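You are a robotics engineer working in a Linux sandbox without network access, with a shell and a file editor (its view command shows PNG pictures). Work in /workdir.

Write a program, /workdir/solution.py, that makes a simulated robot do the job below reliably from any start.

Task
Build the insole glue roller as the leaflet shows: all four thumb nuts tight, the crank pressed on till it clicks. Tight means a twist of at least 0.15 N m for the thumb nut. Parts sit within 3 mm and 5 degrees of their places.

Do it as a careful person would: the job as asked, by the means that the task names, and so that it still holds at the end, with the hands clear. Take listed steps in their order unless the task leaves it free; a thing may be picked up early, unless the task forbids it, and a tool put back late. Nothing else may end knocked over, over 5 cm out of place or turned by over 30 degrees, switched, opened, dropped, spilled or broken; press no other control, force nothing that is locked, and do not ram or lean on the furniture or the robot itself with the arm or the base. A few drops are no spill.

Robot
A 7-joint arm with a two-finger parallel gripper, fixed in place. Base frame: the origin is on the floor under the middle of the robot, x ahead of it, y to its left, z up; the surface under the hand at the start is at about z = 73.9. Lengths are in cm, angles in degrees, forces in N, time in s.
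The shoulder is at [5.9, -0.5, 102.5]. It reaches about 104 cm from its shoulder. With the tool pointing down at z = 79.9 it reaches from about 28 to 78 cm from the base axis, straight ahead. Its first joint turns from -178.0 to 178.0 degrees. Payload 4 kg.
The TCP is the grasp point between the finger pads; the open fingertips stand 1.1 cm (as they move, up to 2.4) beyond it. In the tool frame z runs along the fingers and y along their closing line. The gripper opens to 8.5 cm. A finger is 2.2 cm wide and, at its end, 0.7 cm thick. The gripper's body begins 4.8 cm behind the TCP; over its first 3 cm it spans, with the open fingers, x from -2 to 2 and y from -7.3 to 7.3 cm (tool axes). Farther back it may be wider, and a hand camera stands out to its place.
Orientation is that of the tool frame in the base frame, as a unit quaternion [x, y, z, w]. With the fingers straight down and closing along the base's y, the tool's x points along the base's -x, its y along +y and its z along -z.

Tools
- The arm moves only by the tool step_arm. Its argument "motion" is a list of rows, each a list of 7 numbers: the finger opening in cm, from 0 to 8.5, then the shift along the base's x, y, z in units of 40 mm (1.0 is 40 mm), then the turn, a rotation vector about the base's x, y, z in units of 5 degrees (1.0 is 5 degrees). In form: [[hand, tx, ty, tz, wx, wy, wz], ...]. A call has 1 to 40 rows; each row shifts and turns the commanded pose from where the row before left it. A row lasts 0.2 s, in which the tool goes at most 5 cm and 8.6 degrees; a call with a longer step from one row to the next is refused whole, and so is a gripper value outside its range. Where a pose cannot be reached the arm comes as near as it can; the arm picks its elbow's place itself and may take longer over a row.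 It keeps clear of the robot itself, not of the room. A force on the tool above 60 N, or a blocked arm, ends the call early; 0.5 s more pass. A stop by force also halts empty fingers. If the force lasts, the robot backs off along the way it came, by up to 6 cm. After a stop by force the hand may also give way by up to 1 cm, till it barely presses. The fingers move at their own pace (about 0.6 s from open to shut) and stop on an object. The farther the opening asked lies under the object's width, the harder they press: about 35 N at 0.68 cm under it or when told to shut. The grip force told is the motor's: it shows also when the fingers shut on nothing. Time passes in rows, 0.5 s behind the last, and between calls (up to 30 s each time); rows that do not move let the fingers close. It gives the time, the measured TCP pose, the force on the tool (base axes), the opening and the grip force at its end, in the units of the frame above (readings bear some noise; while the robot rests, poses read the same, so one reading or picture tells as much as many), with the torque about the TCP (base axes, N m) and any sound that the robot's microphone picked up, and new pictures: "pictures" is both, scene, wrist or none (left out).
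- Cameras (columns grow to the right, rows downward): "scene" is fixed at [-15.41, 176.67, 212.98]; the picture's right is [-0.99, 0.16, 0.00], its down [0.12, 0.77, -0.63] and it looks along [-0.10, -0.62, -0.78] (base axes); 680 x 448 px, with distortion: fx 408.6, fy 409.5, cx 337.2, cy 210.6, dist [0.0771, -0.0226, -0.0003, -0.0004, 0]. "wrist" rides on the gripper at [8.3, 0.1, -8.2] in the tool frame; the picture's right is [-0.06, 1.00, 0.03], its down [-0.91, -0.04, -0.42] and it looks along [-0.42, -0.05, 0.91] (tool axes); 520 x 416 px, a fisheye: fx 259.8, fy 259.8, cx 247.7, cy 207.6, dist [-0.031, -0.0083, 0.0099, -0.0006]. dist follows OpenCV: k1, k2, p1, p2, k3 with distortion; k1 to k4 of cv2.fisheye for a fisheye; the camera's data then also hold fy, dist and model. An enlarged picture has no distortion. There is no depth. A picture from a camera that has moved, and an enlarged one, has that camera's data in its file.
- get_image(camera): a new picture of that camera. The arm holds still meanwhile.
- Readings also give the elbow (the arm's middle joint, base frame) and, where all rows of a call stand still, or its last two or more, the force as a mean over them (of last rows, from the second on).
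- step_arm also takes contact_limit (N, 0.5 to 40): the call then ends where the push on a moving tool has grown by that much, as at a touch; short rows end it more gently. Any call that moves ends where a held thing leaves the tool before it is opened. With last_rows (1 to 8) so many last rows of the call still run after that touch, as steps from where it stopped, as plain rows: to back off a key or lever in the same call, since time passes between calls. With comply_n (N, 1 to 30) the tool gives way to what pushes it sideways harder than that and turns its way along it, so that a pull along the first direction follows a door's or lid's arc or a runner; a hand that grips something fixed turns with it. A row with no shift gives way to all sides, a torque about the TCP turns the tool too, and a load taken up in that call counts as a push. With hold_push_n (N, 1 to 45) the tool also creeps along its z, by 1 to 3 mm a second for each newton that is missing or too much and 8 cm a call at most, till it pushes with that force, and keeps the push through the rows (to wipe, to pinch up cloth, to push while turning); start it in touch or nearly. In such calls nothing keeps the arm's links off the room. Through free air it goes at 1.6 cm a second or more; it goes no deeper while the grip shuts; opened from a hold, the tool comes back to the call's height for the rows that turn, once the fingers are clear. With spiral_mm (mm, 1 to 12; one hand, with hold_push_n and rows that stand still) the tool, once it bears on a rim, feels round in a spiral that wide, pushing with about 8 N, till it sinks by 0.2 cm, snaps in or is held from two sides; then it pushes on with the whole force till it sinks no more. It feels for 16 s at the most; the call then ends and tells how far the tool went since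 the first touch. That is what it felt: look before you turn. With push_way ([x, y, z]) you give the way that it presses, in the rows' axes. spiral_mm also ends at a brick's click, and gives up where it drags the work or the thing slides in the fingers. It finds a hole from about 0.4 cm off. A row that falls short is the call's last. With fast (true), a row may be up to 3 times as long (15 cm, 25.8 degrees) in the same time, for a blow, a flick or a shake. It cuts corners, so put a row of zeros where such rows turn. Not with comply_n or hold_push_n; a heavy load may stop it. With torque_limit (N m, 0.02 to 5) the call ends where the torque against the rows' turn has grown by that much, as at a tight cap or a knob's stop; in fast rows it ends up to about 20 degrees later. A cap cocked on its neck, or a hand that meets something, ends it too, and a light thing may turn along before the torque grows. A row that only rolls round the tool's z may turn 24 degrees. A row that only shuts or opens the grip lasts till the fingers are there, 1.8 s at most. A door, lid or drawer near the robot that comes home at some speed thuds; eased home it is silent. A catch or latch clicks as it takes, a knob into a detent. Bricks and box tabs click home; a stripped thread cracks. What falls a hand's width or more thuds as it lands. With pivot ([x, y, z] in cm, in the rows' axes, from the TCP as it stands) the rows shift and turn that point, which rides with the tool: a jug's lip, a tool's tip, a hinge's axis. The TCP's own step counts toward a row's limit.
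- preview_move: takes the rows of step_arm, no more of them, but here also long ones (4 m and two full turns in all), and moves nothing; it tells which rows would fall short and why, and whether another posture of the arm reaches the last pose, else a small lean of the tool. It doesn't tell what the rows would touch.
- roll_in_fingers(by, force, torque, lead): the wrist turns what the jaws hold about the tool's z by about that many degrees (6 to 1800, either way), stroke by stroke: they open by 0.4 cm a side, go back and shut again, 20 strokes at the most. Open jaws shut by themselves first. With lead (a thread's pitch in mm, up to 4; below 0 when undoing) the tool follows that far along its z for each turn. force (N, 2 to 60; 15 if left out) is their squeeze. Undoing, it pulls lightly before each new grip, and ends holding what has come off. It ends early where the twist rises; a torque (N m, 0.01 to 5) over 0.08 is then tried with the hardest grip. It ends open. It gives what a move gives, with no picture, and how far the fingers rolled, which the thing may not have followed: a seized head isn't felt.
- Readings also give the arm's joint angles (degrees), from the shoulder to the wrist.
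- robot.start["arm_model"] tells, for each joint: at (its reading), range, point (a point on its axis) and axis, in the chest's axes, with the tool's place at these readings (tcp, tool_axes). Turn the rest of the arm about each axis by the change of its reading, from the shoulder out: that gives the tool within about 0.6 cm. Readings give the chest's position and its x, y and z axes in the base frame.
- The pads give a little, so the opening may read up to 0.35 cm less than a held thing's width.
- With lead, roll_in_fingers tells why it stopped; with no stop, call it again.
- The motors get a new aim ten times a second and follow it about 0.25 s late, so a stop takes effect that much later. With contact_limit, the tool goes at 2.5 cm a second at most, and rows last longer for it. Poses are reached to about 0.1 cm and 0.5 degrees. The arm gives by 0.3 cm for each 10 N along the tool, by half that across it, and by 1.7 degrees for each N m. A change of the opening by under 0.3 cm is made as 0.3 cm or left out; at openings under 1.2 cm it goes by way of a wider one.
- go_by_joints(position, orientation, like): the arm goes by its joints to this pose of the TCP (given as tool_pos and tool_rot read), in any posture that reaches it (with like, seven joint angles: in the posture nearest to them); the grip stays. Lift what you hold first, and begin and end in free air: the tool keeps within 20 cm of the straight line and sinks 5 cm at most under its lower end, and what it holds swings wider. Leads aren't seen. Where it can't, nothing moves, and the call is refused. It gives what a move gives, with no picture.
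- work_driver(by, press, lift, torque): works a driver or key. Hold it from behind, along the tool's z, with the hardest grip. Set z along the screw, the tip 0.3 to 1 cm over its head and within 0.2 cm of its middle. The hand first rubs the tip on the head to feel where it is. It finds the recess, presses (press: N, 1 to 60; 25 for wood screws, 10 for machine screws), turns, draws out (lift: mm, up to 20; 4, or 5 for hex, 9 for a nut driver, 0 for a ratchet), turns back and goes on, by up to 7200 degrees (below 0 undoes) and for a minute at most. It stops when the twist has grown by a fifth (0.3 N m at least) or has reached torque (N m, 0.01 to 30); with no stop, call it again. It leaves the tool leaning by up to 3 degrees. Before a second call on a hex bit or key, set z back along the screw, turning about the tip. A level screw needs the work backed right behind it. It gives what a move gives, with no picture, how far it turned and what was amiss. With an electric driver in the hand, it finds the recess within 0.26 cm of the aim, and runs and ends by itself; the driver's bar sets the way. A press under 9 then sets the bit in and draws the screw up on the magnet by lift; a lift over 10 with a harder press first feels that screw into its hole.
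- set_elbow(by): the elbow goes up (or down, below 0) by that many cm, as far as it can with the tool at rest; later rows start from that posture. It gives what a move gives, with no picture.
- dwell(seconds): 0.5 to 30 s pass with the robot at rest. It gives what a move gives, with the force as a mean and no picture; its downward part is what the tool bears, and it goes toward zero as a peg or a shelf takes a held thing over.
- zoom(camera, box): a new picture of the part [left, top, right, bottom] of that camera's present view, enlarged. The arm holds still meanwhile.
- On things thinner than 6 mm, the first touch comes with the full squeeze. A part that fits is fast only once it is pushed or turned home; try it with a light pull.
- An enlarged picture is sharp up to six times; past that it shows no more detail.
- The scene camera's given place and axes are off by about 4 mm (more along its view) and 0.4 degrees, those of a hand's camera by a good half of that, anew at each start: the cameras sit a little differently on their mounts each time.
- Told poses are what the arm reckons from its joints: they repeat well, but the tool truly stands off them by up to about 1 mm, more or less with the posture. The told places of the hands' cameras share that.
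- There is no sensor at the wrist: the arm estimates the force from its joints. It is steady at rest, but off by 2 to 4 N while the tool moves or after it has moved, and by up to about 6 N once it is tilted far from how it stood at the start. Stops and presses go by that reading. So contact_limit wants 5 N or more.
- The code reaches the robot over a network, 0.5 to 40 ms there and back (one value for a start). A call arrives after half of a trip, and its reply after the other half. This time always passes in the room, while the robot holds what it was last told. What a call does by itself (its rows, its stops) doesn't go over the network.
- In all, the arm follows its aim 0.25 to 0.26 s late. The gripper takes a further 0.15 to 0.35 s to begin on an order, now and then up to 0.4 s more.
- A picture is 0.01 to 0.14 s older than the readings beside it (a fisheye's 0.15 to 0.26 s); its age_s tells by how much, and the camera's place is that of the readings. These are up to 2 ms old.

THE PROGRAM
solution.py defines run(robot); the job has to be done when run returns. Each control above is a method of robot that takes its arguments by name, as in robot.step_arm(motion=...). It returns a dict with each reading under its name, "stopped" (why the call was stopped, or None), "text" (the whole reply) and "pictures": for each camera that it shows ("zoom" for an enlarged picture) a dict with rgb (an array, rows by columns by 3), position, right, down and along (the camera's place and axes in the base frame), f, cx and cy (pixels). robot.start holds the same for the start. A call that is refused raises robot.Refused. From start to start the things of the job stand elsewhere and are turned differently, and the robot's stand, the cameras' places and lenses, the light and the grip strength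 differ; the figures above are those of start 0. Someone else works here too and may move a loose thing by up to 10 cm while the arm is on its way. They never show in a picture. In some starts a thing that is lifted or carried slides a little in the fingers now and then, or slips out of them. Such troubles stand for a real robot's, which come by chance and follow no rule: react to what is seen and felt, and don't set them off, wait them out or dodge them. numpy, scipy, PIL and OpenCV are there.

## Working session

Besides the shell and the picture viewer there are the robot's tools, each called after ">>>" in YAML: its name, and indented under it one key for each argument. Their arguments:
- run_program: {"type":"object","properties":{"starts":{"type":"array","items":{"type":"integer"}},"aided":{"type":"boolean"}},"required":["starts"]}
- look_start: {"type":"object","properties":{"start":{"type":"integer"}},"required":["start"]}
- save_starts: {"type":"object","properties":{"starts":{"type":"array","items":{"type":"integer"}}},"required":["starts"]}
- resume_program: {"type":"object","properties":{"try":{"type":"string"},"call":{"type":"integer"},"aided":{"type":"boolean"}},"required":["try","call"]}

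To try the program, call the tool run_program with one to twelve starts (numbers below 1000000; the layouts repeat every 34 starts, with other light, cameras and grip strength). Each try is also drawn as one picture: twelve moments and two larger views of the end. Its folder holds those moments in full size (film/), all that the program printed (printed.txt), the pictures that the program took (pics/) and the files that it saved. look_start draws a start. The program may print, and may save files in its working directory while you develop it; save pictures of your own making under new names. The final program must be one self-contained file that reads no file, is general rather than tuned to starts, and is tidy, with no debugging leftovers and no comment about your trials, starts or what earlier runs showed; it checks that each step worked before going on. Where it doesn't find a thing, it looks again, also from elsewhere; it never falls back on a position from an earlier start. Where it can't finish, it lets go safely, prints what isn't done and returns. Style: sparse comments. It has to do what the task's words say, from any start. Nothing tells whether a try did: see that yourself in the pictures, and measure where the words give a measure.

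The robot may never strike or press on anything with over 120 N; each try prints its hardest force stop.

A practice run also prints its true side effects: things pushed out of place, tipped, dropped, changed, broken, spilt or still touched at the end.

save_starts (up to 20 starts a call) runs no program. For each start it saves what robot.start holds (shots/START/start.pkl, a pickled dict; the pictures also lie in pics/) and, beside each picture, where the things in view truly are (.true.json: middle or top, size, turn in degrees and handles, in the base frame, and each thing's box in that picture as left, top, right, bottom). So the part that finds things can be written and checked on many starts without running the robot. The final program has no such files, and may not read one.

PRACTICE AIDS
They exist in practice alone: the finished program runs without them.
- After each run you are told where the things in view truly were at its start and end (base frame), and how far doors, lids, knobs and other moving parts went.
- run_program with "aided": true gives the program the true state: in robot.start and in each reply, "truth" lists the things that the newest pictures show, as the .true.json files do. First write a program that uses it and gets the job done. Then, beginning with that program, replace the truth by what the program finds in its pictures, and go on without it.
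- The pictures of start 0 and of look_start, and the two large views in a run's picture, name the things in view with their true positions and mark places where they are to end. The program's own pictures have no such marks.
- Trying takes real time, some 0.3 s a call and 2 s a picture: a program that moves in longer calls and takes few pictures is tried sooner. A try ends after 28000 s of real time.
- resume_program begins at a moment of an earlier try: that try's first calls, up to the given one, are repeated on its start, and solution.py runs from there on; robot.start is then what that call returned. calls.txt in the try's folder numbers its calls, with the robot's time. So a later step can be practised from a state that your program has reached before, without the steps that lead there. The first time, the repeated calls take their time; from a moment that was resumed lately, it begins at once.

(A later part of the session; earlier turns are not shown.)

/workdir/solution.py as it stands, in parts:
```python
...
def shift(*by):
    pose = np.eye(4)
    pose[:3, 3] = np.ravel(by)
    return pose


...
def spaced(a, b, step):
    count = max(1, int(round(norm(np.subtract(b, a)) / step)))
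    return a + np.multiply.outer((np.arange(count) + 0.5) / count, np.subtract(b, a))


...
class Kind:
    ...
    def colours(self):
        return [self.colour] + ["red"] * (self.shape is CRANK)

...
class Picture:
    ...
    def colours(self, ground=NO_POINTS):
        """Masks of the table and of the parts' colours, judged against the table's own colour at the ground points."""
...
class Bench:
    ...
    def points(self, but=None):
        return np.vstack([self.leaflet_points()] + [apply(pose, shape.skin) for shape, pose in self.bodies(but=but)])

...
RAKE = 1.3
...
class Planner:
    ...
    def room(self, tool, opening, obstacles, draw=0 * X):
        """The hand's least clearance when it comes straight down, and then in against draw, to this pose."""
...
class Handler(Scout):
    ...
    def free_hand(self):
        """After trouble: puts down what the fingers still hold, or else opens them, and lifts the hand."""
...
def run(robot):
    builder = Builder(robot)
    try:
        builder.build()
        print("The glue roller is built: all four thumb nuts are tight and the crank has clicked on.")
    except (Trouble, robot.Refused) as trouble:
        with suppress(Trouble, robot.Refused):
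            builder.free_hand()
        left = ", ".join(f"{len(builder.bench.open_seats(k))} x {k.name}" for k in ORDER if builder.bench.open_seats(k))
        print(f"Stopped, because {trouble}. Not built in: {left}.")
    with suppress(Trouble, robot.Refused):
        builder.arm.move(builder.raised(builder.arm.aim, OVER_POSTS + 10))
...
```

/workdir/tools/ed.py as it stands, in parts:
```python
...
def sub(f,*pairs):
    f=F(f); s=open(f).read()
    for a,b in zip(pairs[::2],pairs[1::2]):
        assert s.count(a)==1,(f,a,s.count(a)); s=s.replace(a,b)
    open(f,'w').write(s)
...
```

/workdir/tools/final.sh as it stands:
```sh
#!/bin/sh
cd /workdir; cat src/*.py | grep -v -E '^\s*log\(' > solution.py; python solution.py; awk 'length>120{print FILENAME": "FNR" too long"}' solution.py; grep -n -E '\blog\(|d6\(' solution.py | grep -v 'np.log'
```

```bash
cd /workdir && cat src/10_geom.py src/20_parts.py src/25_kinds.py
```

```text
"""Builds the insole glue roller. Lengths are in cm, angles in degrees, poses are 4 x 4 matrices."""
import itertools
from collections import Counter, namedtuple
from contextlib import contextmanager, suppress
from dataclasses import dataclass, replace
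from functools import cached_property, lru_cache, partial

import cv2
import numpy as np
from scipy.spatial import ConvexHull, cKDTree
from scipy.spatial.transform import Rotation

X, Y, Z = np.eye(3)
inv = np.linalg.inv
norm = np.linalg.norm
NO_POINTS = np.zeros((0, 3))


# ---------------------------------------------------------------- geometry

def shift(*by):
    pose = np.eye(4)
    pose[:3, 3] = np.ravel(by)
    return pose


def turn(vector, about=(0, 0, 0)):
    pose = np.eye(4)
    pose[:3, :3] = cv2.Rodrigues(np.radians(np.asarray(vector, float)))[0]
    pose[:3, 3] = about - pose[:3, :3] @ about
    return pose


def apply(pose, points):
    return np.asarray(points, float) @ pose[:3, :3].T + pose[:3, 3]


def turn_between(a, b):
    return Rotation.from_matrix(b[:3, :3] @ a[:3, :3].T).as_rotvec(degrees=True)


def unit(v):
    return v / (norm(v, axis=-1, keepdims=True) + 1e-12)


def angle(a, b):
    return np.degrees(np.arccos(np.clip(unit(a) @ unit(b), -1, 1)))


def bearing(v):
    return np.degrees(np.arctan2(v[1], v[0]))


def heading(degrees):
    return np.array([np.cos(np.radians(degrees)), np.sin(np.radians(degrees)), 0])


def wrap(degrees):
    return (degrees + 180) % 360 - 180


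def spaced(a, b, step):
    count = max(1, int(round(norm(np.subtract(b, a)) / step)))
    return a + np.multiply.outer((np.arange(count) + 0.5) / count, np.subtract(b, a))


def scattered(points, first, count):
    """So many of the points, each as far as can be from first and from the others."""
    gaps, chosen = norm(points - first, axis=1), []
    for _ in range(count):
        chosen.append(points[gaps.argmax()])
        gaps = np.minimum(gaps, norm(points - chosen[-1], axis=1))
    return np.array(chosen)


class Area:
    """A convex part of the floor plan that grows with the points that are added to it."""

    def __init__(self):
        self.corners, self.sides = np.zeros((0, 2)), None

    def add(self, points):
        hull = ConvexHull(np.vstack([self.corners, points[:, :2]]))
        self.corners, self.sides = hull.points[hull.vertices], hull.equations

    def beyond(self, points):
        """How far each point lies beyond each side."""
        return points[:, :2] @ self.sides[:, :2].T + self.sides[:, 2]


def circle(centre, radius):
    return centre + radius * np.array([heading(a) for a in range(0, 360, 30)])


def box(x, y, z):
    """Each extent is a half size or a (from, to) pair."""
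    spans = np.array([sorted(s) if np.ndim(s) else (-s, s) for s in (x, y, z)], float)
    return spans[:, 0], spans[:, 1], -1


def rod(axis, centre, span, radius):
    spans = [(c - radius, c + radius) for c in centre]
    spans.insert(axis, span)
    return box(*spans)[:2] + (axis,)


def solid_distance(solid, points):
    low, high, axis = solid
    offsets = [np.abs(points[:, k] - (low[k] + high[k]) / 2) for k in range(3)]
    gaps = [offsets[k] - (high[k] - low[k]) / 2 for k in range(3)]
    if axis >= 0:
        a, b = (axis + 1) % 3, (axis + 2) % 3
        gaps = [gaps[axis], np.sqrt(offsets[a] ** 2 + offsets[b] ** 2) - (high[a] - low[a]) / 2]
    return norm(np.maximum(gaps, 0), axis=0) + np.minimum(np.max(gaps, 0), 0)


class Shape:
    """A rigid body of boxes and rods, with the edges that a camera sees on it."""

    def __init__(self, solids, bores=(), lines=(), step=0.25):
        self.solids, self.bores, self.lines, self.step = list(solids), list(bores), lines, step
        self.low = np.min([s[0] for s in self.solids], 0)
        self.high = np.max([s[1] for s in self.solids], 0)
        self.centre = (self.low + self.high) / 2
        self.radius = norm(self.high - self.low) / 2

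    def distance(self, points):
        return np.min([solid_distance(s, points) for s in self.solids], 0)

    def contains(self, points):
        inside = self.distance(points) < 0
        for bore in self.bores:
            inside &= solid_distance(bore, points) > 0
        return inside

    def rims(self, solid):
        """Points on a solid's edges, each with the normals of the two faces that meet there."""
        low, high, axis = solid
        middle, half, axes = (low + high) / 2, (high - low) / 2, np.eye(3)
        for k in range(3) if axis < 0 else [axis]:
            a, b = axes[(k + 1) % 3], axes[(k + 2) % 3]
            if axis < 0:
                for i, j in itertools.product((-1, 1), repeat=2):
                    centre = middle + (i * a + j * b) * half
                    points = spaced(centre - axes[k] * half, centre + axes[k] * half, self.step)
                    yield points, a + 0 * points, b + 0 * points
            else:
                t = spaced(0, 2 * np.pi, min(0.4, 0.7 * self.step / (half @ a)))
                out = np.outer(np.cos(t), a) + np.outer(np.sin(t), b)
                for i in (-1, 1):
                    yield middle + (out + i * axes[k]) * half, out, axes[k] + 0 * out

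    @cached_property
    def creases(self):
        points, u, v = map(np.vstack, zip(*(r for s in self.solids + self.bores for r in self.rims(s))))
        filled = sum(self.contains(points + 0.02 * (i * u + j * v)) for i in (-1, 1) for j in (-1, 1))
        found = [(points[filled % 2 == 1], np.cross(u, v)[filled % 2 == 1])]
        for a, b in self.lines:
            along = spaced(a, b, self.step)
            found.append((along, unit(np.subtract(b, a)) + 0 * along))
        return tuple(map(np.vstack, zip(*found)))

    @cached_property
    def corners(self):
        found = []
        for solid in self.solids:
            if solid[2] < 0:
                found.append(np.array(list(itertools.product(*zip(*solid[:2])))))
            else:
                found.append(np.vstack([r[0] for r in self.rims(solid)]))
        return found

    @cached_property
    def hull(self):
        return np.vstack(self.corners)

    @cached_property
    def probes(self):
        """A few points spread through the body's bulk."""
        points = np.random.default_rng(0).uniform(self.low, self.high, (4000, 3))
        depth = self.distance(points)
        return scattered(points[depth < max(-0.51, 0.7 * np.median(depth[depth < 0]))], self.centre, 24)

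    @cached_property
    def skin(self):
        found = []
        for low, high, axis in self.solids:
            step = np.clip((high - low).min() / 3, 0.45, 1.2)
            ticks = [np.linspace(-1, 1, int(size / step) + 2) for size in high - low]
            grid = np.stack(np.meshgrid(*ticks), -1).reshape(-1, 3)
            grid = grid[np.abs(grid).max(1) > 0.999]
            if axis >= 0:
                across = [k for k in range(3) if k != axis]
                grid[:, across] = unit(grid[:, across]) * np.abs(grid[:, across]).max(1, keepdims=True)
            found.append((low + high) / 2 + grid * (high - low) / 2)
        return np.vstack(found)

    def hides(self, points, eye, grow=0.0):
        ray = eye - points + 1e-9
        hidden = np.zeros(len(points), bool)
        for low, high, axis in self.solids:
            a, b = (low - grow - points) / ray, (high + grow - points) / ray
            enter, leave = np.maximum(np.minimum(a, b).max(1), 0), np.minimum(np.maximum(a, b).min(1), 1)
            if axis >= 0 and (enter < leave).any():
                across = [k for k in range(3) if k != axis]
                o, d = (points - (low + high) / 2)[:, across], ray[:, across]
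                dd = (d * d).sum(1)
                mid = -(o * d).sum(1) / dd
                radius = (high - low)[across[0]] / 2 + grow
                half = np.sqrt(np.maximum(mid ** 2 - ((o * o).sum(1) - radius ** 2) / dd, 0))
                enter, leave = np.maximum(enter, mid - half), np.minimum(leave, mid + half)
            hidden |= enter < leave
        return hidden

    def edges(self, eye):
        """Points and directions of the creases and outlines seen from eye."""
        found = [self.creases]
        for low, high, axis in self.solids:
            if axis < 0:
                continue
            middle, half, along = (low + high) / 2, (high - low) / 2, np.eye(3)[axis]
            radius, toward = half[(axis + 1) % 3], (eye - middle) * (1 - along)
            cos = radius / (norm(toward) + 1e-9)
            for side in (-1, 1) if cos < 0.7 else ():
                out = cos * unit(toward) + side * np.sqrt(1 - cos ** 2) * np.cross(along, unit(toward))
                points = spaced(middle - along * half, middle + along * half, self.step) + radius * out
                found.append((points, along + 0 * points))
        points, directions = map(np.vstack, zip(*found))
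        seen = ~self.hides(points, eye, -0.015) & (np.abs((directions * unit(eye - points)).sum(1)) < 0.985)
        return points[seen], directions[seen]


def clearance(points, bodies, enough=3.0):
    """The least distance from points to (shape, pose) bodies."""
    least = enough
    for shape, pose in bodies:
        local = (points - pose[:3, 3]) @ pose[:3, :3]
        local = local[((local > shape.low - max(least, 0)) & (local < shape.high + max(least, 0))).all(1)]
        if len(local):
            least = min(least, shape.distance(local).min())
    return least


# ---------------------------------------------------------------- the kit and the hand

SIDES = (-1, 1)
PLATE, POST_TOP, PIN_TOP = 1.45, 15.63, 4.22
NUT_FREE, PITCH_MM, TIGHT = 0.75, 1.25, 0.15
ROLLER_PLAY = 0.12
POSTS = [(i * 7.8, j * 2.7) for i in SIDES for j in SIDES]
PINS = [(i * 4.5, -5.6) for i in SIDES]


def bearing_block(height, grooves):
    bores = [rod(2, (0, j * 2.7), (0, height), 0.47) for j in SIDES] + [rod(0, (0, z), 0.89, 0.56) for z in grooves]
    lines = [((-0.89, j * 0.56, z), (0.89, j * 0.56, z)) for j in SIDES for z in grooves]
    return Shape([box(0.89, 3.79, (0, height))], bores, lines)


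def roller(shaft_end):
    return Shape([rod(0, (0, 0), 5.46, 2.19), rod(0, (0, 0), 6.7, 0.8), rod(0, (0, 0), (-8.8, shaft_end), 0.5)])


BASE = Shape([box(9.48, (-8.18, 5.28), (0.1, PLATE))]
             + [rod(2, p, (1, POST_TOP - 0.22), 0.395) for p in POSTS]
             + [rod(2, p, (POST_TOP - 0.04, POST_TOP), 0.3) for p in POSTS]
             + [rod(2, p, (1, PIN_TOP - 0.3), 0.4) for p in PINS]
             + [rod(2, p, (PIN_TOP - 0.04, PIN_TOP), 0.25) for p in PINS]
             + [box((i * 6.2, i * 6.6), 3.42, (1, 1.75)) for i in SIDES]
             + [box((i * 3.5, i * 6.6), (j * 3.02, j * 3.42), (1, 1.75)) for i in SIDES for j in SIDES], step=0.35)
TROUGH = Shape([box(6.04, 2.9, (0, 2.16))], [box(5.77, 2.63, (0.25, 2.16))], step=0.35)
BOTTOM_BEARING = bearing_block(3.19, [3.19])
MIDDLE_BEARING = bearing_block(4.39, [0, 4.39])
COVER = bearing_block(1.57, [0])
RIBBED_ROLLER, RUBBER_ROLLER = roller(10.9), roller(8.8)
LONG_SHAFT = Shape([rod(0, (0, 0), (9.1, 10.9), 0.5)], step=0.1)
FEED_PLATE = Shape([box(5.82, (-2.63, -2.37), (0, 5.58)), box(6, (-2.37, 2.65), (5.03, 5.32))]
                   + [box((i * 5.82, i * 6), (-2.37, 2.65), (5.03, 6.05)) for i in SIDES]
                   + [rod(2, (i * 4.5, -0.42), (0, 5.2), 0.8) for i in SIDES], step=0.3)
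SLEEVE = Shape([rod(2, (0, 0), (0, 1.93), 0.9)], [rod(2, (0, 0), (0, 1.93), 0.46)], step=0.2)
NUT = Shape([rod(2, (0, 0), (0.35, 1.48), 1.21), rod(2, (0, 0), (0, 1), 0.78)], [rod(2, (0, 0), (0, 1.48), 0.42)],
            step=0.2)
BRIDGE = Shape([box(8, 1.2, (0, 0.98))] + [box((i * 6.7, i * 8.9), 3.8, (0, 0.98)) for i in SIDES],
               [rod(2, p, (0, 0.98), 0.47) for p in POSTS], step=0.3)
CRANK = Shape([rod(0, (0, 0), (0, 1.38), 2.77), rod(0, (0, 0), (1, 2.4), 1.1), rod(0, (0, -2), (1, 4.95), 0.6)])
STAND = Shape([box((-2, 2.2), 1.8, (0, 0.4)), box(0.56, 1.2, (0, 5.9))])
CRADLE = Shape([box(8.4, 6.5, (0, 0.42))] + [box((i * 7.22, i * 8.4), 6.5, (0, 3.25)) for i in SIDES], step=0.4)

DOWN = np.diag([1.0, -1, -1, 1])
OPEN = 8.5
TABLE_ABOUT = 73.9


def hand_pose(point, yaw, tilt=0.0):
    """Fingers down, the camera's side toward yaw; a tilt lifts that side."""
    return shift(point) @ turn(yaw * Z) @ turn(-tilt * Y) @ DOWN


def fingertip(opening):
    """How far the fingertips stand beyond the TCP; the fingers swing on links."""
    return np.sqrt(5.715 ** 2 - (opening / 2 - 0.6) ** 2) - 3.3


@lru_cache(128)
def gripper_shape(opening):
    tip, pad = fingertip(opening), opening / 2
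    links = [(1.12, pad, pad + 0.72, tip - 3.8, tip), (0.75, pad + 0.3, pad + 1.35, tip - 4.2, tip - 0.6),
             (1.4, pad, pad + 3.1, tip - 5.7, tip - 4), (1.8, max(pad - 1.8, 0), 5 + pad / 2, tip - 7.2, tip - 5.7),
             (1.4, 4, 6.4 + pad / 5, -9.5, tip - 7.2)]
    solids = [box(x, (s * y0, s * y1), (z0, z1)) for x, y0, y1, z0, z1 in links for s in SIDES]
    return Shape(solids + [box(2, 4.3, (-10.2, -4.8))])


@lru_cache(128)
def hand_shape(opening):
    wrist = [rod(2, (0, 0), (-20, -10.2), 3.8), rod(2, (0, 0), (-35, -20), 4.6), box((-5.3, -3.1), 1.7, (-12.1, -8.3))]
    cameras = [box((5.6, 9.8), 1.7, (-11.7, -8)), box((3, 7), 1, (-12.6, -9.8)), box((3.2, 7.5), 4.6, (-16.4, -13.9))]
    return Shape(gripper_shape(opening).solids + wrist + cameras)


@lru_cache
def leaflet_shape(width):
    """The leaflet's sheet with the ruled lines between its panels."""
    rows, columns = np.linspace(0.02, 0.645, 4), np.linspace(-0.478, 0.478, 6)
    lines = [((columns[0], z), (columns[-1], z)) for z in rows] + [((0.191, rows[0]), (0.191, rows[1]))]
    lines += [((x, rows[1 if k in (3, 4) else 0]), (x, rows[-1])) for k, x in enumerate(columns)]
    return Shape([box(width / 2, (0, 0.05), (0, 0.72 * width))],
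                 lines=np.insert(width * np.array(lines), 1, 0, axis=2), step=2.0)


Grip = namedtuple("Grip", "cost pose width")


def pinches(centre, yaw, width, depths, cost=0.0, slides=(0, -0.4, 0.4, -0.85, 0.85)):
    """Tool poses on a part with the pads on centre and the fingertips so deep beyond it."""
    tilts = [*range(-180, 180, 15), -8, -4, 4, 8]
    return [Grip(cost + abs(tilt) / 30 + 0.7 * k + 2 * abs(slide),
                 hand_pose(centre, yaw + flip, tilt) @ shift(-slide, 0, depth - fingertip(width)), width)
            for flip in (0, 180) for tilt in tilts for k, depth in enumerate(depths) for slide in slides]


def top_to_bottom(height, slides=(0,), y=0.0):
    """Grips that only serve to fetch a part that lies on its side out of a corner."""
    return [grip._replace(pose=shift(0, y, height / 2) @ turn(90 * X) @ grip.pose)
            for grip in pinches((0, 0, 0), 0, height, (0.55, 0.1), 8, slides)]


def bearing_grips(height, depths):
    return (pinches((0, 0, height - 0.5), 90, 1.78, depths, slides=(0, 0.1))
            + pinches((0, 0, height / 2), 0, 7.58, (0.55, 0.25), cost=1.2) + top_to_bottom(height, (0, -2.2, 2.2)))


def crank_grips():
    """On the hub the pads stand just before the wheel, so that they push it; the rim is the second choice."""
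    grips = []
    for roll, lean, flip in itertools.product(range(-180, 180, 15), range(-60, 91, 10), (0, 180)):
        cost, hand = abs(roll) / 40 + abs(lean) / 60, turn(flip * Z) @ DOWN
        hub = shift(1.5, 0, -0.5 * heading(2 * lean)[0]) @ turn(lean * Y) @ shift(1.1, 0, fingertip(2.2))
        rim = shift(0.9, 0, 0) @ turn(lean * Y) @ shift(0, 0, fingertip(5.5) - 0.6)
        grips += [Grip(cost, turn(roll * X) @ hub @ hand, 2.2)] * (lean >= 0)
        grips += [Grip(cost + 3, turn(roll * X) @ rim @ hand, 5.5)]
    return grips


def turns(axis, count):
    return [turn(360 * k / count * axis) for k in range(count)]


@dataclass(eq=False)
class Kind:
    """Seats are poses on the base; entry is the height at which the part begins to engage; draw is how far it
    has to go along its own x to come free."""
    name: str
    shape: Shape
    colour: str
    spins: int = 2
    seats: tuple = ()
    grips: tuple = ()
    entry: float = POST_TOP
    reversible: bool = False
    rolls: bool = False
    stored_at: float = 0.0
    squeeze: float = 0.7
    draw: float = 0.0

    @cached_property
    def symmetries(self):
        overturns = turns(X, 24) if self.rolls else [np.eye(4)] + [turn(180 * Y, self.shape.centre)] * self.reversible
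        return [a @ b for a in turns(Z, self.spins) for b in overturns]

    @property
    def slides(self):
        return self.entry in (POST_TOP, PIN_TOP)

    @property
    def colours(self):
        return [self.colour] + ["red"] * (self.shape is CRANK)

    def resembles(self, other):
        """Whether the other kind shows in this one's colour masks."""
        also = {"grey": ["steel", "black"], "steel": ["grey"], "black": ["steel"], "brass": ["wood"], "red": ["wood"]}
        return any(other.colour in [colour] + also.get(colour, []) for colour in self.colours)

    def way_in(self, seat):
        """How far above its seat the part begins to engage."""
        return self.entry - seat[2, 3] - self.shape.low[2]

    def round_in(self, pose):
        return self.spins > 2 and abs(pose[2, 2]) > 0.9

    def fits_hand(self, grip):
        return clearance(self.shape.skin, [(hand_shape(grip.width + 0.4), grip.pose)]) > 0.1

    def lying(self, vector):
        """The pose on the table when turned over by vector."""
        pose = turn(vector) @ shift(-self.shape.centre)
        return shift(-apply(pose, self.shape.hull)[:, 2].min() * Z) @ pose

    @cached_property
    def rests(self):
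        """The ways in which the part can lie on the table, the right way up first."""
        if self.rolls:
            return [self.lying(0 * Y)]
        if self.shape is CRANK:
            return [self.lying(side * a * X) for a in range(15, 180, 30) for side in SIDES] + [self.lying(-90 * Y)]
        angles = [0, 90] + [180] * (not self.reversible) + [-90] * (self.spins == 1)
        return [self.lying(a * Y) for a in angles] + [self.lying(a * X) for a in (90, -90) if self.spins <= 2]

    @cached_property
    def ups(self):
        """The directions in the part that can point up when it lies on the table."""
        return np.array([(rest @ symmetry)[2, :3] for rest in self.rests for symmetry in self.symmetries])


def at_ends(z):
    return tuple(shift(i * 7.8, 0, z) for i in SIDES)


def on_posts(z):
    return tuple(shift(*post, z) for post in POSTS)


base = Kind("base", BASE, "green", 1)
cradle = Kind("cradle", CRADLE, "wood")
stand = Kind("crank's stand", STAND, "wood")
trough = Kind("glue trough", TROUGH, "grey", 2, (shift(0, 0, 1.52),),
              pinches((0, 0, 1.4), 0, 5.8, (0.7, 0.3)) + pinches((5.9, 0, 1.6), 90, 0.27, (0.8, 0.3), 4, (0,))
              + top_to_bottom(2.16, y=2.3), 1.75, squeeze=0.55)
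bottom_bearing = Kind("bottom bearing", BOTTOM_BEARING, "brass", 2, at_ends(1.52), bearing_grips(3.19, (0.7, 0.4)))
ribbed_roller = Kind("ribbed roller", RIBBED_ROLLER, "steel", 1, (shift(0, 0, 4.68),),
                     pinches((0, 0, 0), 0, 4.38, (0.7,), slides=(0, -3, 3)), 3.0, rolls=True, stored_at=3.0)
feed_plate = Kind("feed plate", FEED_PLATE, "grey", 1, (shift(0, -5.16, 1.52),),
                  pinches((0, 0.01, 5.17), 0, 5.28, (0.65,), slides=(0,))
                  + pinches((5.91, 0, 5.7), 90, 0.18, (0.3, 0.1), 6, (0, -0.85, 0.85))
                  + pinches((0, -2.5, 0.9), 0, 0.26, (0.6,), 6, (0,)), PIN_TOP)
middle_bearing = Kind("middle bearing", MIDDLE_BEARING, "blue", 2, at_ends(4.8), bearing_grips(4.39, (1.0, 0.6)),
                      reversible=True)
rubber_roller = Kind("rubber roller", RUBBER_ROLLER, "black", 2, (shift(0, 0, 9.18),),
                     pinches((0, 0, 0), 0, 4.38, (1.0, 0.6), slides=(0, -3, 3)), 7.4, rolls=True, stored_at=3.0)
cover = Kind("bearing cover", COVER, "black", 2, at_ends(9.25), bearing_grips(1.57, (0.7, 0.3)))
sleeve = Kind("buffer sleeve", SLEEVE, "red", 24, on_posts(10.85),
              pinches((0, 0, 1.0), 0, 1.8, (0.6, 0.25)) + top_to_bottom(1.93), reversible=True, squeeze=0.3)
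bridge = Kind("top bridge", BRIDGE, "green", 2, (shift(0, 0, 12.82),),
              pinches((0, 0, 0.6), 0, 2.4, (0.4, 0.2)) + pinches((7.8, 2.6, 0.6), 90, 2.2, (0.4, 0.2), 5),
              reversible=True)
nut = Kind("thumb nut", NUT, "brass", 24, on_posts(13.8),
           pinches((0, 0, 0.9), 0, 2.4, (0.5, 0.25)) + top_to_bottom(1.48))
crank = Kind("crank", CRANK, "black", 1, (shift(9.3, 0, 4.68),), crank_grips(), 0.0, stored_at=4.46, squeeze=2.0,
             draw=2.3)

ORDER = (trough, bottom_bearing, ribbed_roller, feed_plate, middle_bearing, rubber_roller, cover, sleeve, bridge,
         nut, crank)
KINDS = (base, cradle) + ORDER
STAND_UNDER_CRANK = shift(-1.0, 0, -4.46)
```

```bash
cd /workdir && cat src/30_vision.py src/40_scan.py
```

```text
# ---------------------------------------------------------------- pictures

def disc(radius):
    return cv2.getStructuringElement(cv2.MORPH_ELLIPSE, (2 * radius + 1,) * 2)


def grown(mask, by):
    return cv2.dilate(mask.astype(np.uint8), disc(by)) > 0


def shrunk(mask, by):
    return ~grown(~mask, by)


class Picture:
    """An image with its camera's pose (x right, y down, z along the view) and what blocks the view."""

    def __init__(self, rgb, pose, f, centre, fisheye=None, blockers=()):
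        self.rgb, self.pose, self.f, self.centre = rgb, pose, f, np.array(centre, float)
        self.fisheye, self.blockers = fisheye, list(blockers)
        self.size = np.array(rgb.shape[1::-1])

    @property
    def eye(self):
        return self.pose[:3, 3]

    def project(self, points):
        local = (points - self.eye) @ self.pose[:3, :3]
        if self.fisheye is None:
            return self.centre + self.f * local[..., :2] / np.maximum(local[..., 2:], 1e-3)
        off = np.hypot(local[..., :1], local[..., 1:2]) + 1e-9
        theta = np.arctan2(off, local[..., 2:])
        bent = theta * np.polyval([*self.fisheye[::-1], 1], np.minimum(theta, 1.3) ** 2)
        return self.centre + self.f * bent * local[..., :2] / off

    def on_level(self, pixels, z):
        rays = np.c_[(pixels - self.centre) / self.f, np.ones(len(pixels))] @ self.pose[:3, :3].T
        return self.eye + rays * (z - self.eye[2]) / np.minimum(rays[:, 2:], -0.3)

    def lookup(self, image, pixels):
        at = np.clip(np.rint(pixels), 0, self.size - 1).astype(int)
        return image[at[..., 1], at[..., 0]]

    def shows(self, points, others=()):
        pixels = self.project(points)
        seen = ((pixels > 3) & (pixels < self.size - 4)).all(1)
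        for shape, pose in [*self.blockers, *others]:
            back = inv(pose)
            seen[seen] = ~shape.hides(apply(back, points[seen]), apply(back, self.eye), 0.08)
        return seen

    def edges_of(self, shape, pose, others=()):
        """Visible edge points, their directions, and the directions across them as seen."""
        points, directions = shape.edges(apply(inv(pose), self.eye))
        points, directions = apply(pose, points), directions @ pose[:3, :3].T
        seen = self.shows(points, others)
        points, directions = points[seen], directions[seen]
        return points, directions, unit(np.cross(directions, points - self.eye))

    def silhouette(self, shape, pose):
        mask = np.zeros(self.rgb.shape[:2], np.uint8)
        for corners in shape.corners:
            points = apply(pose, corners)
            if ((points - self.eye) @ self.pose[:3, 2]).min() < 1:
                points = np.vstack([points + t * (corner - points) for corner in points[:8] for t in spaced(0, 1, 0.05)])
                points = points[(points - self.eye) @ self.pose[:3, 2] > 1]
            if len(points):
                cv2.fillConvexPoly(mask, cv2.convexHull(np.rint(self.project(points)).astype(np.int32)), 1)
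        return mask > 0

    def pixel_size(self, point):
        return max((point - self.eye) @ self.pose[:3, 2], 0.7 * norm(point - self.eye)) / self.f

    @cached_property
    def smooth(self):
        return cv2.GaussianBlur(self.rgb.astype(np.float32), (0, 0), 1.0)

    @cached_property
    def unblocked(self):
        mask = cv2.rectangle(np.ones(self.rgb.shape[:2], np.uint8), (0, 0), tuple(self.size - 1), 0, 5) > 0
        for body in self.blockers:
            mask &= ~grown(self.silhouette(*body), int(self.f / 70))
        return mask

    def colours(self, ground=NO_POINTS):
        """Masks of the table and of the parts' colours, judged against the table's own colour at the ground points."""
        level = np.log(cv2.GaussianBlur(self.smooth, (0, 0), 1.0) + 10)
        slope = np.hypot(cv2.Sobel(level, cv2.CV_32F, 1, 0), cv2.Sobel(level, cv2.CV_32F, 0, 1)).max(2) / 8
        even = ~grown(slope > max(0.012, 3 * np.percentile(slope, 30)), 2)
        labels = cv2.connectedComponents(even.astype(np.uint8), connectivity=4)[1]
        samples = self.project(ground[self.shows(ground)])
        if len(samples) < 30:
            sizes = np.bincount(labels[even], np.exp(3 * level.mean(2))[even], 1)
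            tones, regions = level[labels == sizes.argmax()], np.flatnonzero(sizes > 0.15 * sizes.max())
        else:
            tones, regions = self.lookup(level, samples), self.lookup(labels, samples)
        level = level - np.median(tones, 0)
        red, blue, light = level[..., 0] - level[..., 1], level[..., 2] - level[..., 1], level.mean(2)
        plain = (np.abs(blue - red) < 0.09) & (np.abs(light + 0.2) < 0.45)
        bare = grown(np.isin(labels, regions) & even, 4) & plain
        grey = (np.abs(red + 0.04) < 0.15) & (np.abs(blue - 0.12) < 0.19) & ~bare
        return {"bare": bare, "plain": plain, "wood": ~bare, "grey": grey,
                "steel": grey & (light > -0.5), "black": grey & (light < -0.5),
                "green": (red < -0.14) & (blue < -0.7 * red),
                "blue": (blue > 0.2) & (blue - red > 0.36),
                "red": red + 0.3 * np.minimum(blue, 0) > 0.24,
                "brass": (blue < -0.15) & (red + 0.5 * blue < 0.2)}

    @cached_property
    def edge_distances(self):
        """For eight directions, each pixel's distance to the nearest edge that runs that way."""
        level = np.log(self.smooth + 30) * 1000
        gx, gy = cv2.Sobel(level, cv2.CV_32F, 1, 0), cv2.Sobel(level, cv2.CV_32F, 0, 1)
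        strongest = (gx * gx + gy * gy).argmax(2)[..., None]
        gx, gy = (np.take_along_axis(g, strongest, 2)[..., 0] for g in (gx, gy))
        floor = max(45.0, 2.6 * float(np.median(np.hypot(gx, gy))))
        edge = cv2.Canny(gx.astype(np.int16), gy.astype(np.int16), floor, 1.8 * floor, L2gradient=True) > 0
        way = (np.arctan2(gy, gx) + np.pi / 2) * 8 / np.pi
        return np.array([cv2.distanceTransform((~edge | (np.abs((way - k + 4) % 8 - 4) > 1.1)).astype(np.uint8),
                                               cv2.DIST_L2, 3) for k in range(8)])

    def agreement(self, points, directions, tolerance, offsets=((0, 0, 0),)):
        """How well edge points lie on the picture's edges, from 0 to 1, for each offset."""
        if len(points) < 12:
            return np.zeros(len(offsets))
        run = self.project(points + 0.05 * directions) - self.project(points)
        way = np.rint(np.arctan2(run[:, 1], run[:, 0]) * 8 / np.pi).astype(int) % 8
        at = np.clip(np.rint(self.project(points + np.asarray(offsets)[:, None])), 0, self.size - 1).astype(int)
        tolerance = max(2.5, tolerance / self.pixel_size(points.mean(0)))
        off = np.minimum(self.edge_distances[way, at[..., 1], at[..., 0]] / tolerance, 1)
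        return (1 - off ** 2).mean(1)

    def support(self, shape, pose, others=(), tolerance=0.1):
        return float(self.agreement(*self.edges_of(shape, pose, others)[:2], tolerance)[0])

    def search(self, shape, pose, offsets, turns, tolerance, others=()):
        """The best of the given offsets and turns of a pose."""
        points, directions, _ = self.edges_of(shape, pose, others)
        best = (0, pose)
        for vector in turns:
            change = turn(vector, apply(pose, shape.centre))
            scores = self.agreement(apply(change, points), directions @ change[:3, :3].T, tolerance, offsets)
            if scores.max() > best[0]:
                best = (scores.max(), shift(offsets[scores.argmax()]) @ change @ pose)
        return best

    def misfit(self, shape, pose, reach, others=()):
        """Edge points, the directions across them, how far off the seen edges lie, and weights."""
        points, directions, across = self.edges_of(shape, pose, others)
        if not len(points):
            return points, across, np.zeros(0), np.zeros(0)
        pixel = self.pixel_size(points.mean(0))
        count = int(np.clip(reach / pixel / 0.7, 4, 30))
        step = max(reach / count, 0.7 * pixel)
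        ticks = np.arange(-count - 2, count + 3) * step
        at = self.project(points)
        sideways = (self.project(points + 0.01 * across) - at) / 0.01
        lengthways = (self.project(points + 0.01 * directions) - at) / 0.01 * min(1.5 * pixel, 0.08)
        grid = at[:, None] + ticks[:, None] * sideways[:, None]
        profile = sum(cv2.remap(self.smooth, (grid + k * lengthways[:, None]).astype(np.float32), None,
                                cv2.INTER_CUBIC, borderMode=cv2.BORDER_REPLICATE) for k in (-1, 0, 1)) / 3
        slope = norm(profile[:, 2:] - profile[:, :-2], axis=2) * pixel / (2 * step)
        slope /= profile.mean((1, 2))[:, None] + 30
        before, here, after = slope[:, :-2], slope[:, 1:-1], slope[:, 2:]
        strength = here ** 2 / (here ** 2 + 0.025 ** 2) * (here >= before) * (here > after)
        merit = strength * here ** 0.25 * np.exp(-(ticks[2:-2] / ticks[-3]) ** 2)
        pick = np.arange(len(points)), merit.argmax(1)
        fraction = (after - before)[pick] / (2 * np.maximum((2 * here - before - after)[pick], 1e-9))
        return points, across, ticks[2:-2][pick[1]] + np.clip(fraction, -1, 1) * step, strength[pick]


ON_TABLE = (5, 5, 0, 0, 0, 60)


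def robust_step(rows, errors, weights, scale, slack, moved=0):
    """Least squares that ignores outliers; slack is how far each unknown is expected to be off."""
    slack = np.maximum(slack, 1e-6)
    step = np.zeros(rows.shape[1])
    for width in (2 * scale, scale, scale):
        w = weights / (1 + ((errors - rows @ step) / width) ** 2) ** 2 / 0.06 ** 2
        step = np.linalg.solve(rows.T @ (rows * w[:, None]) + np.diag(slack ** -2.0),
                               rows.T @ (w * errors) - moved / slack ** 2)
    return step


def motion_rows(points, across, centre, axes):
    return np.c_[across @ axes, np.radians(np.cross(points - centre, across)) @ axes]


def fit(pictures, shape, pose, slack=ON_TABLE, axes=np.eye(3), reaches=(0.3, 0.15, 0.08, 0.08), others=()):
    """Moves a pose, within slack along and about the axes, till the shape's edges match the pictures."""
    moved = np.zeros(6)
    for reach in reaches:
        points, across, errors, weights = map(np.concatenate,
                                              zip(*(p.misfit(shape, pose, reach, others) for p in pictures)))
        if len(points) < 12:
            break
        centre = apply(pose, shape.centre)
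        scale = max(reach / 2, pictures[0].pixel_size(centre))
        step = robust_step(motion_rows(points, across, centre, axes), errors, weights, scale, slack, moved)
        pose = shift(axes @ step[:3]) @ turn(axes @ step[3:], centre) @ pose
        moved += step
    return pose


def calibrate(pictures, pose):
    """Finds the base's pose and how the camera truly sits on the hand from views all round the base."""
    told, change, moved = [picture.pose for picture in pictures], np.eye(4), np.zeros(10)
    for reach in (0.9, 0.7, 0.5, 0.35, 0.25, 0.15, 0.1, 0.08, 0.08):
        found = []
        for picture in pictures:
            points, across, errors, weights = picture.misfit(BASE, pose, reach)
            found.append((np.c_[-motion_rows(points, across, picture.eye, picture.pose[:3, :3]),
                                motion_rows(points, across, pose[:3, 3], np.eye(3))[:, [0, 1, 2, 5]]], errors, weights))
        step = robust_step(*map(np.concatenate, zip(*found)), reach / 2,
                           (0.3, 0.3, 0.01, 0.3, 0.3, 0.3, 1, 1, 1, 3), moved)
        moved += step
        change = change @ shift(step[:3]) @ turn(step[3:6])
        pose = shift(step[6:9]) @ turn(step[9] * Z, pose[:3, 3]) @ pose
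        for picture, camera in zip(pictures, told):
            picture.pose = camera @ change
    return change, pose


def lattice(step, *spans):
    """All sums of multiples of the span vectors' directions, within their lengths."""
    ticks = [np.outer(np.arange(-int(norm(s) / step), int(norm(s) / step) + 1) * step, unit(s)) for s in spans]
    points = np.zeros((1, 3))
    for tick in ticks:
        points = (points[:, None] + tick).reshape(-1, 3)
    return points[np.argsort(norm(points, axis=1), kind="stable")]


# ---------------------------------------------------------------- finding things

SURE = 0.52


@dataclass(eq=False)
class Thing:
    """A thing is checked when there is no doubt on which face it lies."""
    kind: Kind
    pose: np.ndarray
    table: float
    score: float = 1.0
    checked: bool = False

    @property
    def centre(self):
        return apply(self.pose, self.kind.shape.centre)

    @property
    def hull(self):
        return apply(self.pose, self.kind.shape.hull)

    @property
    def hung(self):
        return bool(self.kind is crank and self.pose[2, 2] > 0.9 and self.pose[2, 3] > self.table + 4)

    @property
    def draw(self):
        return self.hung * self.kind.draw * self.pose[:3, 0]

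    @property
    def bodies(self):
        return [(self.kind.shape, self.pose)] + [(STAND, self.pose @ STAND_UNDER_CRANK)] * self.hung


def refine(picture, kind, pose, others=()):
    slack = (5, 5, 0, 0, 0, 0 if kind.round_in(pose) else 60)
    pose = fit([picture], kind.shape, pose, slack, reaches=(0.45, 0.25, 0.12, 0.08), others=others)
    if kind is ribbed_roller:
        here, there = (picture.support(LONG_SHAFT, end) if picture.shows(apply(end, LONG_SHAFT.hull)).all() else 0.4
                       for end in (pose, pose @ turn(180 * Z)))
        return pose @ turn(180 * Z) if there > here + 0.15 else pose
    return pose


class Patch:
    """A part of a picture that is yet to be explained by things on the table."""

    def __init__(self, picture, table, known, ground=NO_POINTS):
        self.picture, self.table, self.colours = picture, table, picture.colours(ground)
        seen = np.vstack([np.argwhere(self.colours["bare"])[:, ::-1],
                          picture.project(ground[(ground - picture.eye) @ picture.pose[:3, 2] > 10])])
        hull = cv2.convexHull(seen.astype(np.int32))
        on_table = cv2.fillConvexPoly(np.zeros(picture.rgb.shape[:2], np.uint8), hull, 1)
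        self.view, self.others = grown(on_table, 4) & picture.unblocked, []
        self.rule_out(known)

    def outline(self, bodies):
        """What the bodies cover; the rollers may still lie in front of the cradle."""
        masks = [self.picture.silhouette(shape, pose) & ~(self.colours["grey"] & (shape is CRADLE))
                 for shape, pose in bodies]
        return np.any(masks + [np.zeros_like(self.view)], 0)

    def rule_out(self, bodies):
        self.view = self.view & ~grown(self.outline(bodies), 3)
        self.others = self.others + bodies

    def likeness(self, kind, pose):
        """From 0 to 1: the part's edges are there, its colour fills it and the table surrounds it."""
        inside, colour = self.picture.silhouette(kind.shape, pose), self.colours[kind.colour]
        whole = inside | self.outline(Thing(kind, pose, self.table).bodies)
        border = int(0.25 / self.picture.pixel_size(pose[:3, 3])) + 2
        around = grown(whole, 2 * border) & ~grown(whole, border) & self.view
        if (inside & self.view).sum() <= 0.25 * inside.sum() or not around.any():
            return 0.0
        filled = min(1, colour[inside & self.view].mean() / 0.7)
        alone = 1 if kind.rolls else min(1, 0.55 + 0.75 * self.colours["plain"][around].mean())
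        return self.picture.support(kind.shape, pose, self.others, 0.12 + kind.shape.radius / 60) * filled * alone

    def match(self, kind, rest, blob):
        """The thing, turned and shifted from rest, that explains a blob of its colour best."""
        picture, shape, step = self.picture, kind.shape, np.clip(kind.shape.radius / 16, 0.2, 0.6)
        rest = shift(self.table * Z - apply(rest, shape.centre) * (X + Y)) @ rest
        places = picture.on_level(np.argwhere(blob)[:, ::-1], apply(rest, shape.centre)[2]) * (X + Y)
        places = np.unique(np.rint(places[::3] / step), axis=0) * step
        weight = (grown(blob, 2) * 1.0 + blob + ~self.view * 1.3).clip(0, 2) / 2
        poses = [turn(yaw * Z) @ rest
                 for yaw in np.arange(0, 360 / kind.spins if abs(rest[2, 2]) > 0.9 else 360, max(4, 30 / shape.radius))]
        fills = np.array([picture.lookup(weight, picture.project(places[:, None] + apply(pose, shape.probes))).mean(1)
                          for pose in poses])
        found = []
        for pose, fill, good in zip(poses, fills, fills > max(0.65, fills.max() - 0.2)):
            if good.any():
                middle = places[fill.argmax()]
                points, directions, _ = picture.edges_of(shape, shift(middle) @ pose, self.others * (kind is cradle))
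                few = slice(None, None, len(points) // 150 + 1)
                scores = picture.agreement(points[few], directions[few], 1.2 * step, places[good] - middle) * fill[good]
                found.append((scores.max(), shift(places[good][scores.argmax()]) @ pose))
        found.sort(key=lambda f: -f[0])
        poses = [refine(picture, kind, pose, self.others) for score, pose in found[:4]
                 if score > max(0.3, 0.8 * found[0][0])]
        things = [Thing(kind, pose, self.table, self.likeness(kind, pose)) for pose in poses]
        return max(things, key=lambda t: t.score, default=None)

    def matches(self, kind, rests):
        side = np.sort(np.ptp(kind.shape.corners[0], axis=0)) * self.picture.f / (self.picture.eye[2] - self.table)
        mask = cv2.morphologyEx((self.colours[kind.colour] & self.view).astype(np.uint8), cv2.MORPH_OPEN, np.ones((3, 3)))
        _, labels, stats, _ = cv2.connectedComponentsWithStats(grown(mask, 2).astype(np.uint8))
        for label, rest in itertools.product(1 + np.flatnonzero(stats[1:, 4] > 0.25 * side[0] * side[2]), rests):
            thing = self.match(kind, rest, labels == label)
            if thing and thing.score > SURE:
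                bulk = self.picture.project(apply(thing.pose, kind.shape.corners[0]))
                if self.picture.lookup(self.picture.unblocked, bulk).mean() > (0.7 if kind is base else 0.85):
                    yield thing

    def explain(self, rests):
        """Yields things till none fits any more; of two that overlap, the larger and likelier one wins."""
        for _ in range(3):
            found = [thing for kind in rests for thing in self.matches(kind, rests[kind])]
            taken, accepted = np.zeros_like(self.view), []
            for thing in sorted(found, key=lambda t: -t.score - 0.03 * t.kind.shape.radius * (t.kind is not cradle)):
                outline = self.outline(thing.bodies) & self.view
                if (taken & outline).sum() < 0.1 * outline.sum():
                    accepted.append(thing)
                taken |= outline
            if not accepted:
                return
            self.rule_out([body for thing in accepted for body in thing.bodies])
            yield from accepted


def swarm(views, shape, near, relief):
    """Poses of any attitude in which a shape keeps within the stains of all (picture, stain, unknown) views."""
    def distances(mask):
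        return cv2.distanceTransform((~mask).astype(np.uint8), cv2.DIST_L2, 3)

    def misses(centres, attitudes, size):
        placed = centres[:, None] + points @ attitudes.transpose(0, 2, 1)
        gaps = np.array([view[0].lookup(far, view[0].project(placed)) for view, far in zip(views, outside)]) / size
        above = placed[..., 2] - relief(placed)
        sunk, afloat = np.clip(-above / size, 0, 2).mean(1), np.maximum(above.min(1) - POST_TOP, 0)
        return np.log1p((gaps + (0, 0.5)).min(3)).mean((0, 2)) + sunk + afloat

    rng = np.random.default_rng(int(1000 * norm(near)))
    points = np.vstack([scattered(shape.skin, shape.centre, 30), shape.probes[:10]]) - shape.centre
    outside = [np.dstack([*map(distances, masks)]) * picture.pixel_size(near) for picture, *masks in views]
    centres = near + rng.normal(size=(1600, 3)) * (2, 2, 5) * rng.uniform(0, 1.5, (1600, 1))
    attitudes = Rotation.from_quat(rng.normal(size=(1600, 4))).as_matrix()
    for size, keep in (1.2, 700), (0.7, 350), (0.4, 200), (0.2, 140), (0.1, 100):
        cost = misses(centres, attitudes, size)
        for _ in range(int(25 / np.sqrt(size))):
            steps = rng.normal(size=(2, len(cost), 3)) * rng.uniform(0, size, (2, len(cost), 1))
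            trial = centres + steps[0], Rotation.from_rotvec(1.5 * steps[1] / shape.radius).as_matrix() @ attitudes
            new = misses(*trial, size)
            better = new < cost
            centres[better], attitudes[better], cost[better] = trial[0][better], trial[1][better], new[better]
        centres, attitudes = (values[np.argsort(cost)[:keep]] for values in (centres, attitudes))
    vectors = Rotation.from_matrix(attitudes).as_rotvec(degrees=True)
    return [shift(centre) @ turn(vector) @ shift(-shape.centre) for centre, vector in zip(centres, vectors)]


def stained_share(views, points):
    """The share of the points that lie in the stains of the views, as far as that can be told."""
    stained, unknown = np.hstack([[picture.lookup(mask, picture.project(points)) for mask in masks]
                                  for picture, *masks in views])
    return stained.sum() / (8 + (stained | ~unknown).sum())


def likeliest(pictures, kind, poses, table, others):
    """The thing, from about these poses or turned over, that accounts best for the edges in the pictures."""
    def fitted(pose):
        return fit(pictures, shape, pose, (1, 1, 1, 15, 15, 15), reaches=(0.6, 0.35, 0.2, 0.1), others=others)

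    def evidence(pose):
        edges = [picture.edges_of(shape, pose, others)[:2] for picture in pictures]
        room = min(clearance(apply(pose, shape.probes), others), apply(pose, shape.hull)[:, 2].min() - table)
        seen = sum(len(e[0]) * (picture.agreement(*e, 0.1)[0] - 0.4) for picture, e in zip(pictures, edges))
        return seen + 150 * min(0, room + 0.2)

    shape, middle, rng = kind.shape, kind.shape.probes.mean(0), np.random.default_rng(0)
    jolts = [shift(rng.normal(0, 0.7, 3)) @ turn(rng.normal(0, 60 / shape.radius, 3), middle) for _ in range(12)]
    overturns = [turn(spin * Z, pivot) @ turn(vector, pivot)
                 for pivot in (middle, shape.centre, shape.corners[0].mean(0))
                 for spin in (0, 180) for vector in (0 * Y, 90 * Y, 180 * Y, -90 * Y, 90 * X, -90 * X)]
    best = max(map(fitted, poses), key=evidence)
    spins = [turn(flip * Z, shape.corners[0].mean(0)) @ spin for flip in (0, 180) for spin in turns(X, 18)]
    for changes in jolts, overturns, spins if kind is crank else overturns, jolts:
        best = max([best] + [fitted(best @ change) for change in changes], key=evidence)
    score = np.median([picture.support(shape, best, others, 0.15) for picture in pictures])
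    up = max(kind.ups @ best[:3, :3].T, key=lambda v: v[2])
    level = turn(unit(np.cross(up, Z)) * angle(up, Z), apply(best, middle)) @ best
    height = apply(level, shape.hull)[:, 2].min() - table
    lying = angle(up, Z) < 11 and -0.6 < height < 0.25
    return Thing(kind, shift(-height * Z) @ level if lying else best, table, score * (evidence(best) > 0), True)


def find_leaflet(picture, work, facing):
    """Searches behind the work for the leaflet: a ruled sheet that leans back, with two dark drawings at its foot."""
    def spots(*spans):
        return np.vstack([spaced((x0, 0, z0), (x1, 0, z1), 0.04) for x0, z0, x1, z1 in spans])

    grid, found = lattice(1.0, 22 * X, 15 * Y) + 22 * Y, []
    inked = picture.smooth.mean(2) < 0.68 * cv2.dilate(picture.smooth.mean(2), np.ones((61, 61)))
    signs = [(inked, spots((0.23, 0.055, 0.39, 0.055), (0.22, 0.07, 0.22, 0.17), (0.4, 0.07, 0.4, 0.17),
                           (0.23, 0.17, 0.39, 0.17), (0.01, 0.16, 0.1, 0.08))),
             (picture.colours()["bare"],
              spots((-0.5, -0.05, 0.5, -0.05), (-0.54, 0, -0.54, 0.25), (0.54, 0, 0.54, 0.25)))]
    for width, yaw in itertools.product(range(37, 50, 2), np.arange(facing - 130, facing - 49, 4)):
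        shape, pose = leaflet_shape(width), shift(work) @ turn(yaw * Z) @ turn(-30 * X)
        offsets, scores = apply(turn(yaw * Z), grid), np.ones(len(grid))
        for (mask, points), floor, keep in zip(signs, (0.2, 0.6), (60, 30)):
            pixels = picture.project(offsets[:, None] + apply(pose, width * points))
            scores = scores * (floor + picture.lookup(mask, pixels).mean(1)) / (floor + 1)
            offsets, scores = offsets[np.argsort(-scores)[:keep]], -np.sort(-scores)[:keep]
        edges = picture.agreement(*picture.edges_of(shape, shift(offsets[0]) @ pose)[:2], 1.1, offsets - offsets[0])
        best = np.argmax(scores * edges)
        pose = fit([picture], shape, shift(offsets[best]) @ pose, reaches=(1.0, 0.7, 0.5))
        found.append((scores[best] * picture.support(shape, pose, tolerance=0.8), shape, pose))
    return max(found, key=lambda f: f[0])
```

```bash
cd /workdir && sh tools/final.sh; python -m pyflakes solution.py 2>&1 | head; wc solution.py; (time python tmp/t9.py 0) 2>&1 | tail -25
```

```text
solution.py: 541 too long
solution.py: 816 too long
solution.py: 1233 too long
solution.py: 1492 too long
python3.13: No module named pyflakes
  2012  12137 101088 solution.py
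1 242 middle 7.7 | 21 242 bottom 7.3 r:middle | 32 342 r:bottom | 114 444 | 185 343 | 256 444 | 330 343 | 400 444 r:crank | 444 444 | 510 343 feed p 8.0 | 583 343 | 654 443 r:middle | 802 342 r:buffer | 879 343 | 
real	4m37.130s
user	4m36.834s
sys	0m0.186s
```

```bash
cd /workdir && for n in 541 816 1233 1492; do sed -n "${n}p" solution.py; done; cat tools/ed.py; python - <<'E'
import ast,re,collections
src=open('solution.py').read()
t=ast.parse(src)
names=collections.Counter(re.findall(r'[A-Za-z_][A-Za-z_0-9]*',src))
for n in ast.walk(t):
    if isinstance(n,(ast.FunctionDef,ast.ClassDef)) and names[n.name]<2: print('unused def',n.name)
    if isinstance(n,(ast.Import,ast.ImportFrom)):
        for a in n.names:
            if names[(a.asname or a.name)]<2: print('unused import',a.name)
for n in t.body:
    if isinstance(n,ast.Assign):
        for x in ast.walk(n.targets[0]):
            if isinstance(x,ast.Name) and names[x.id]<2: print('unused const',x.id)
for f in ast.walk(t):
    if isinstance(f,ast.FunctionDef):
        st={x.id for x in ast.walk(f) if isinstance(x,ast.Name) and isinstance(x.ctx,ast.Store)}|{a.arg for a in f.args.args}
        ld={x.id for x in ast.walk(f) if isinstance(x,ast.Name) and isinstance(x.ctx,ast.Load)}
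        u=st-ld-{'_','self'}
        if u: print(f.name,u)
E
```

```text
                points = np.vstack([points + t * (corner - points) for corner in points[:8] for t in spaced(0, 1, 0.05)])
        mask = cv2.morphologyEx((self.colours[kind.colour] & self.view).astype(np.uint8), cv2.MORPH_OPEN, np.ones((3, 3)))
        """Follows a straight path till it meets something. The force reading drifts, so an early stop is tried again."""
            rooms = (self.room(shift(along * way) @ start, RAKE, others if along else everything) for along in (0, 3, 6))
import glob
def F(f): return f if '/' in f else glob.glob(f'/workdir/src/{f}*')[0]
def sub(f,*pairs):
    f=F(f); s=open(f).read()
    for a,b in zip(pairs[::2],pairs[1::2]):
        assert s.count(a)==1,(f,a,s.count(a)); s=s.replace(a,b)
    open(f,'w').write(s)
def cut(f,a,b,new):
    f=F(f); s=open(f).read(); i=s.index(a); j=s.index(b,i+1) if b else len(s)
    open(f,'w').write(s[:i]+new+s[j:])
```

```bash
cd /workdir && cp -r src tmp/src_027b && PYTHONPATH=tools python - <<'E'
from ed import *
sub('30_', """                points = np.vstack([points + t * (corner - points) for corner in points[:8] for t in spaced(0, 1, 0.05)])
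""", """                points = np.vstack([points + t * (end - points) for end in points[:8] for t in spaced(0, 1, 0.05)])
""")
sub('40_', """        mask = cv2.morphologyEx((self.colours[kind.colour] & self.view).astype(np.uint8), cv2.MORPH_OPEN, np.ones((3, 3)))
""", """        coloured = (self.colours[kind.colour] & self.view).astype(np.uint8)
        mask = cv2.morphologyEx(coloured, cv2.MORPH_OPEN, np.ones((3, 3)))
""")
sub('50_', "Follows a straight path till it meets something. The force reading drifts, so an early stop is tried again.",
 "Follows a straight path till it meets something. The force reading drifts, so an early stop is retried.")
sub('55_', """(self.room(shift(along * way) @ start, RAKE, others if along else everything) for along in (0, 3, 6))""",
 """(self.room(shift(on * way) @ start, RAKE, others if on else everything) for on in (0, 3, 6))""")
sub('80_', """    except (Trouble, robot.Refused) as trouble:
        with suppress(Trouble, robot.Refused):
            builder.free_hand()
""", """    except Exception as trouble:
        with suppress(Exception):
            builder.free_hand()
""")
E
sh tools/final.sh; tail -16 solution.py; grep -n '#' solution.py; cp solution.py tmp/final_a.py
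```

```text
            while self.bench.open_seats(kind):
                self.build_in(kind)


def run(robot):
    builder = Builder(robot)
    try:
        builder.build()
        print("The glue roller is built: all four thumb nuts are tight and the crank has clicked on.")
    except Exception as trouble:
        with suppress(Exception):
            builder.free_hand()
        left = ", ".join(f"{len(builder.bench.open_seats(k))} x {k.name}" for k in ORDER if builder.bench.open_seats(k))
        print(f"Stopped, because {trouble}. Not built in: {left}.")
    with suppress(Trouble, robot.Refused):
        builder.arm.move(builder.raised(builder.arm.aim, OVER_POSTS + 10))
19:# ---------------------------------------------------------------- geometry
244:# ---------------------------------------------------------------- the kit and the hand
477:# ---------------------------------------------------------------- pictures
710:# ---------------------------------------------------------------- finding things
1080:# ---------------------------------------------------------------- the arm
1316:# ---------------------------------------------------------------- planning
1500:# ---------------------------------------------------------------- looking about
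1694:# ---------------------------------------------------------------- handling parts
1820:# ---------------------------------------------------------------- building
```

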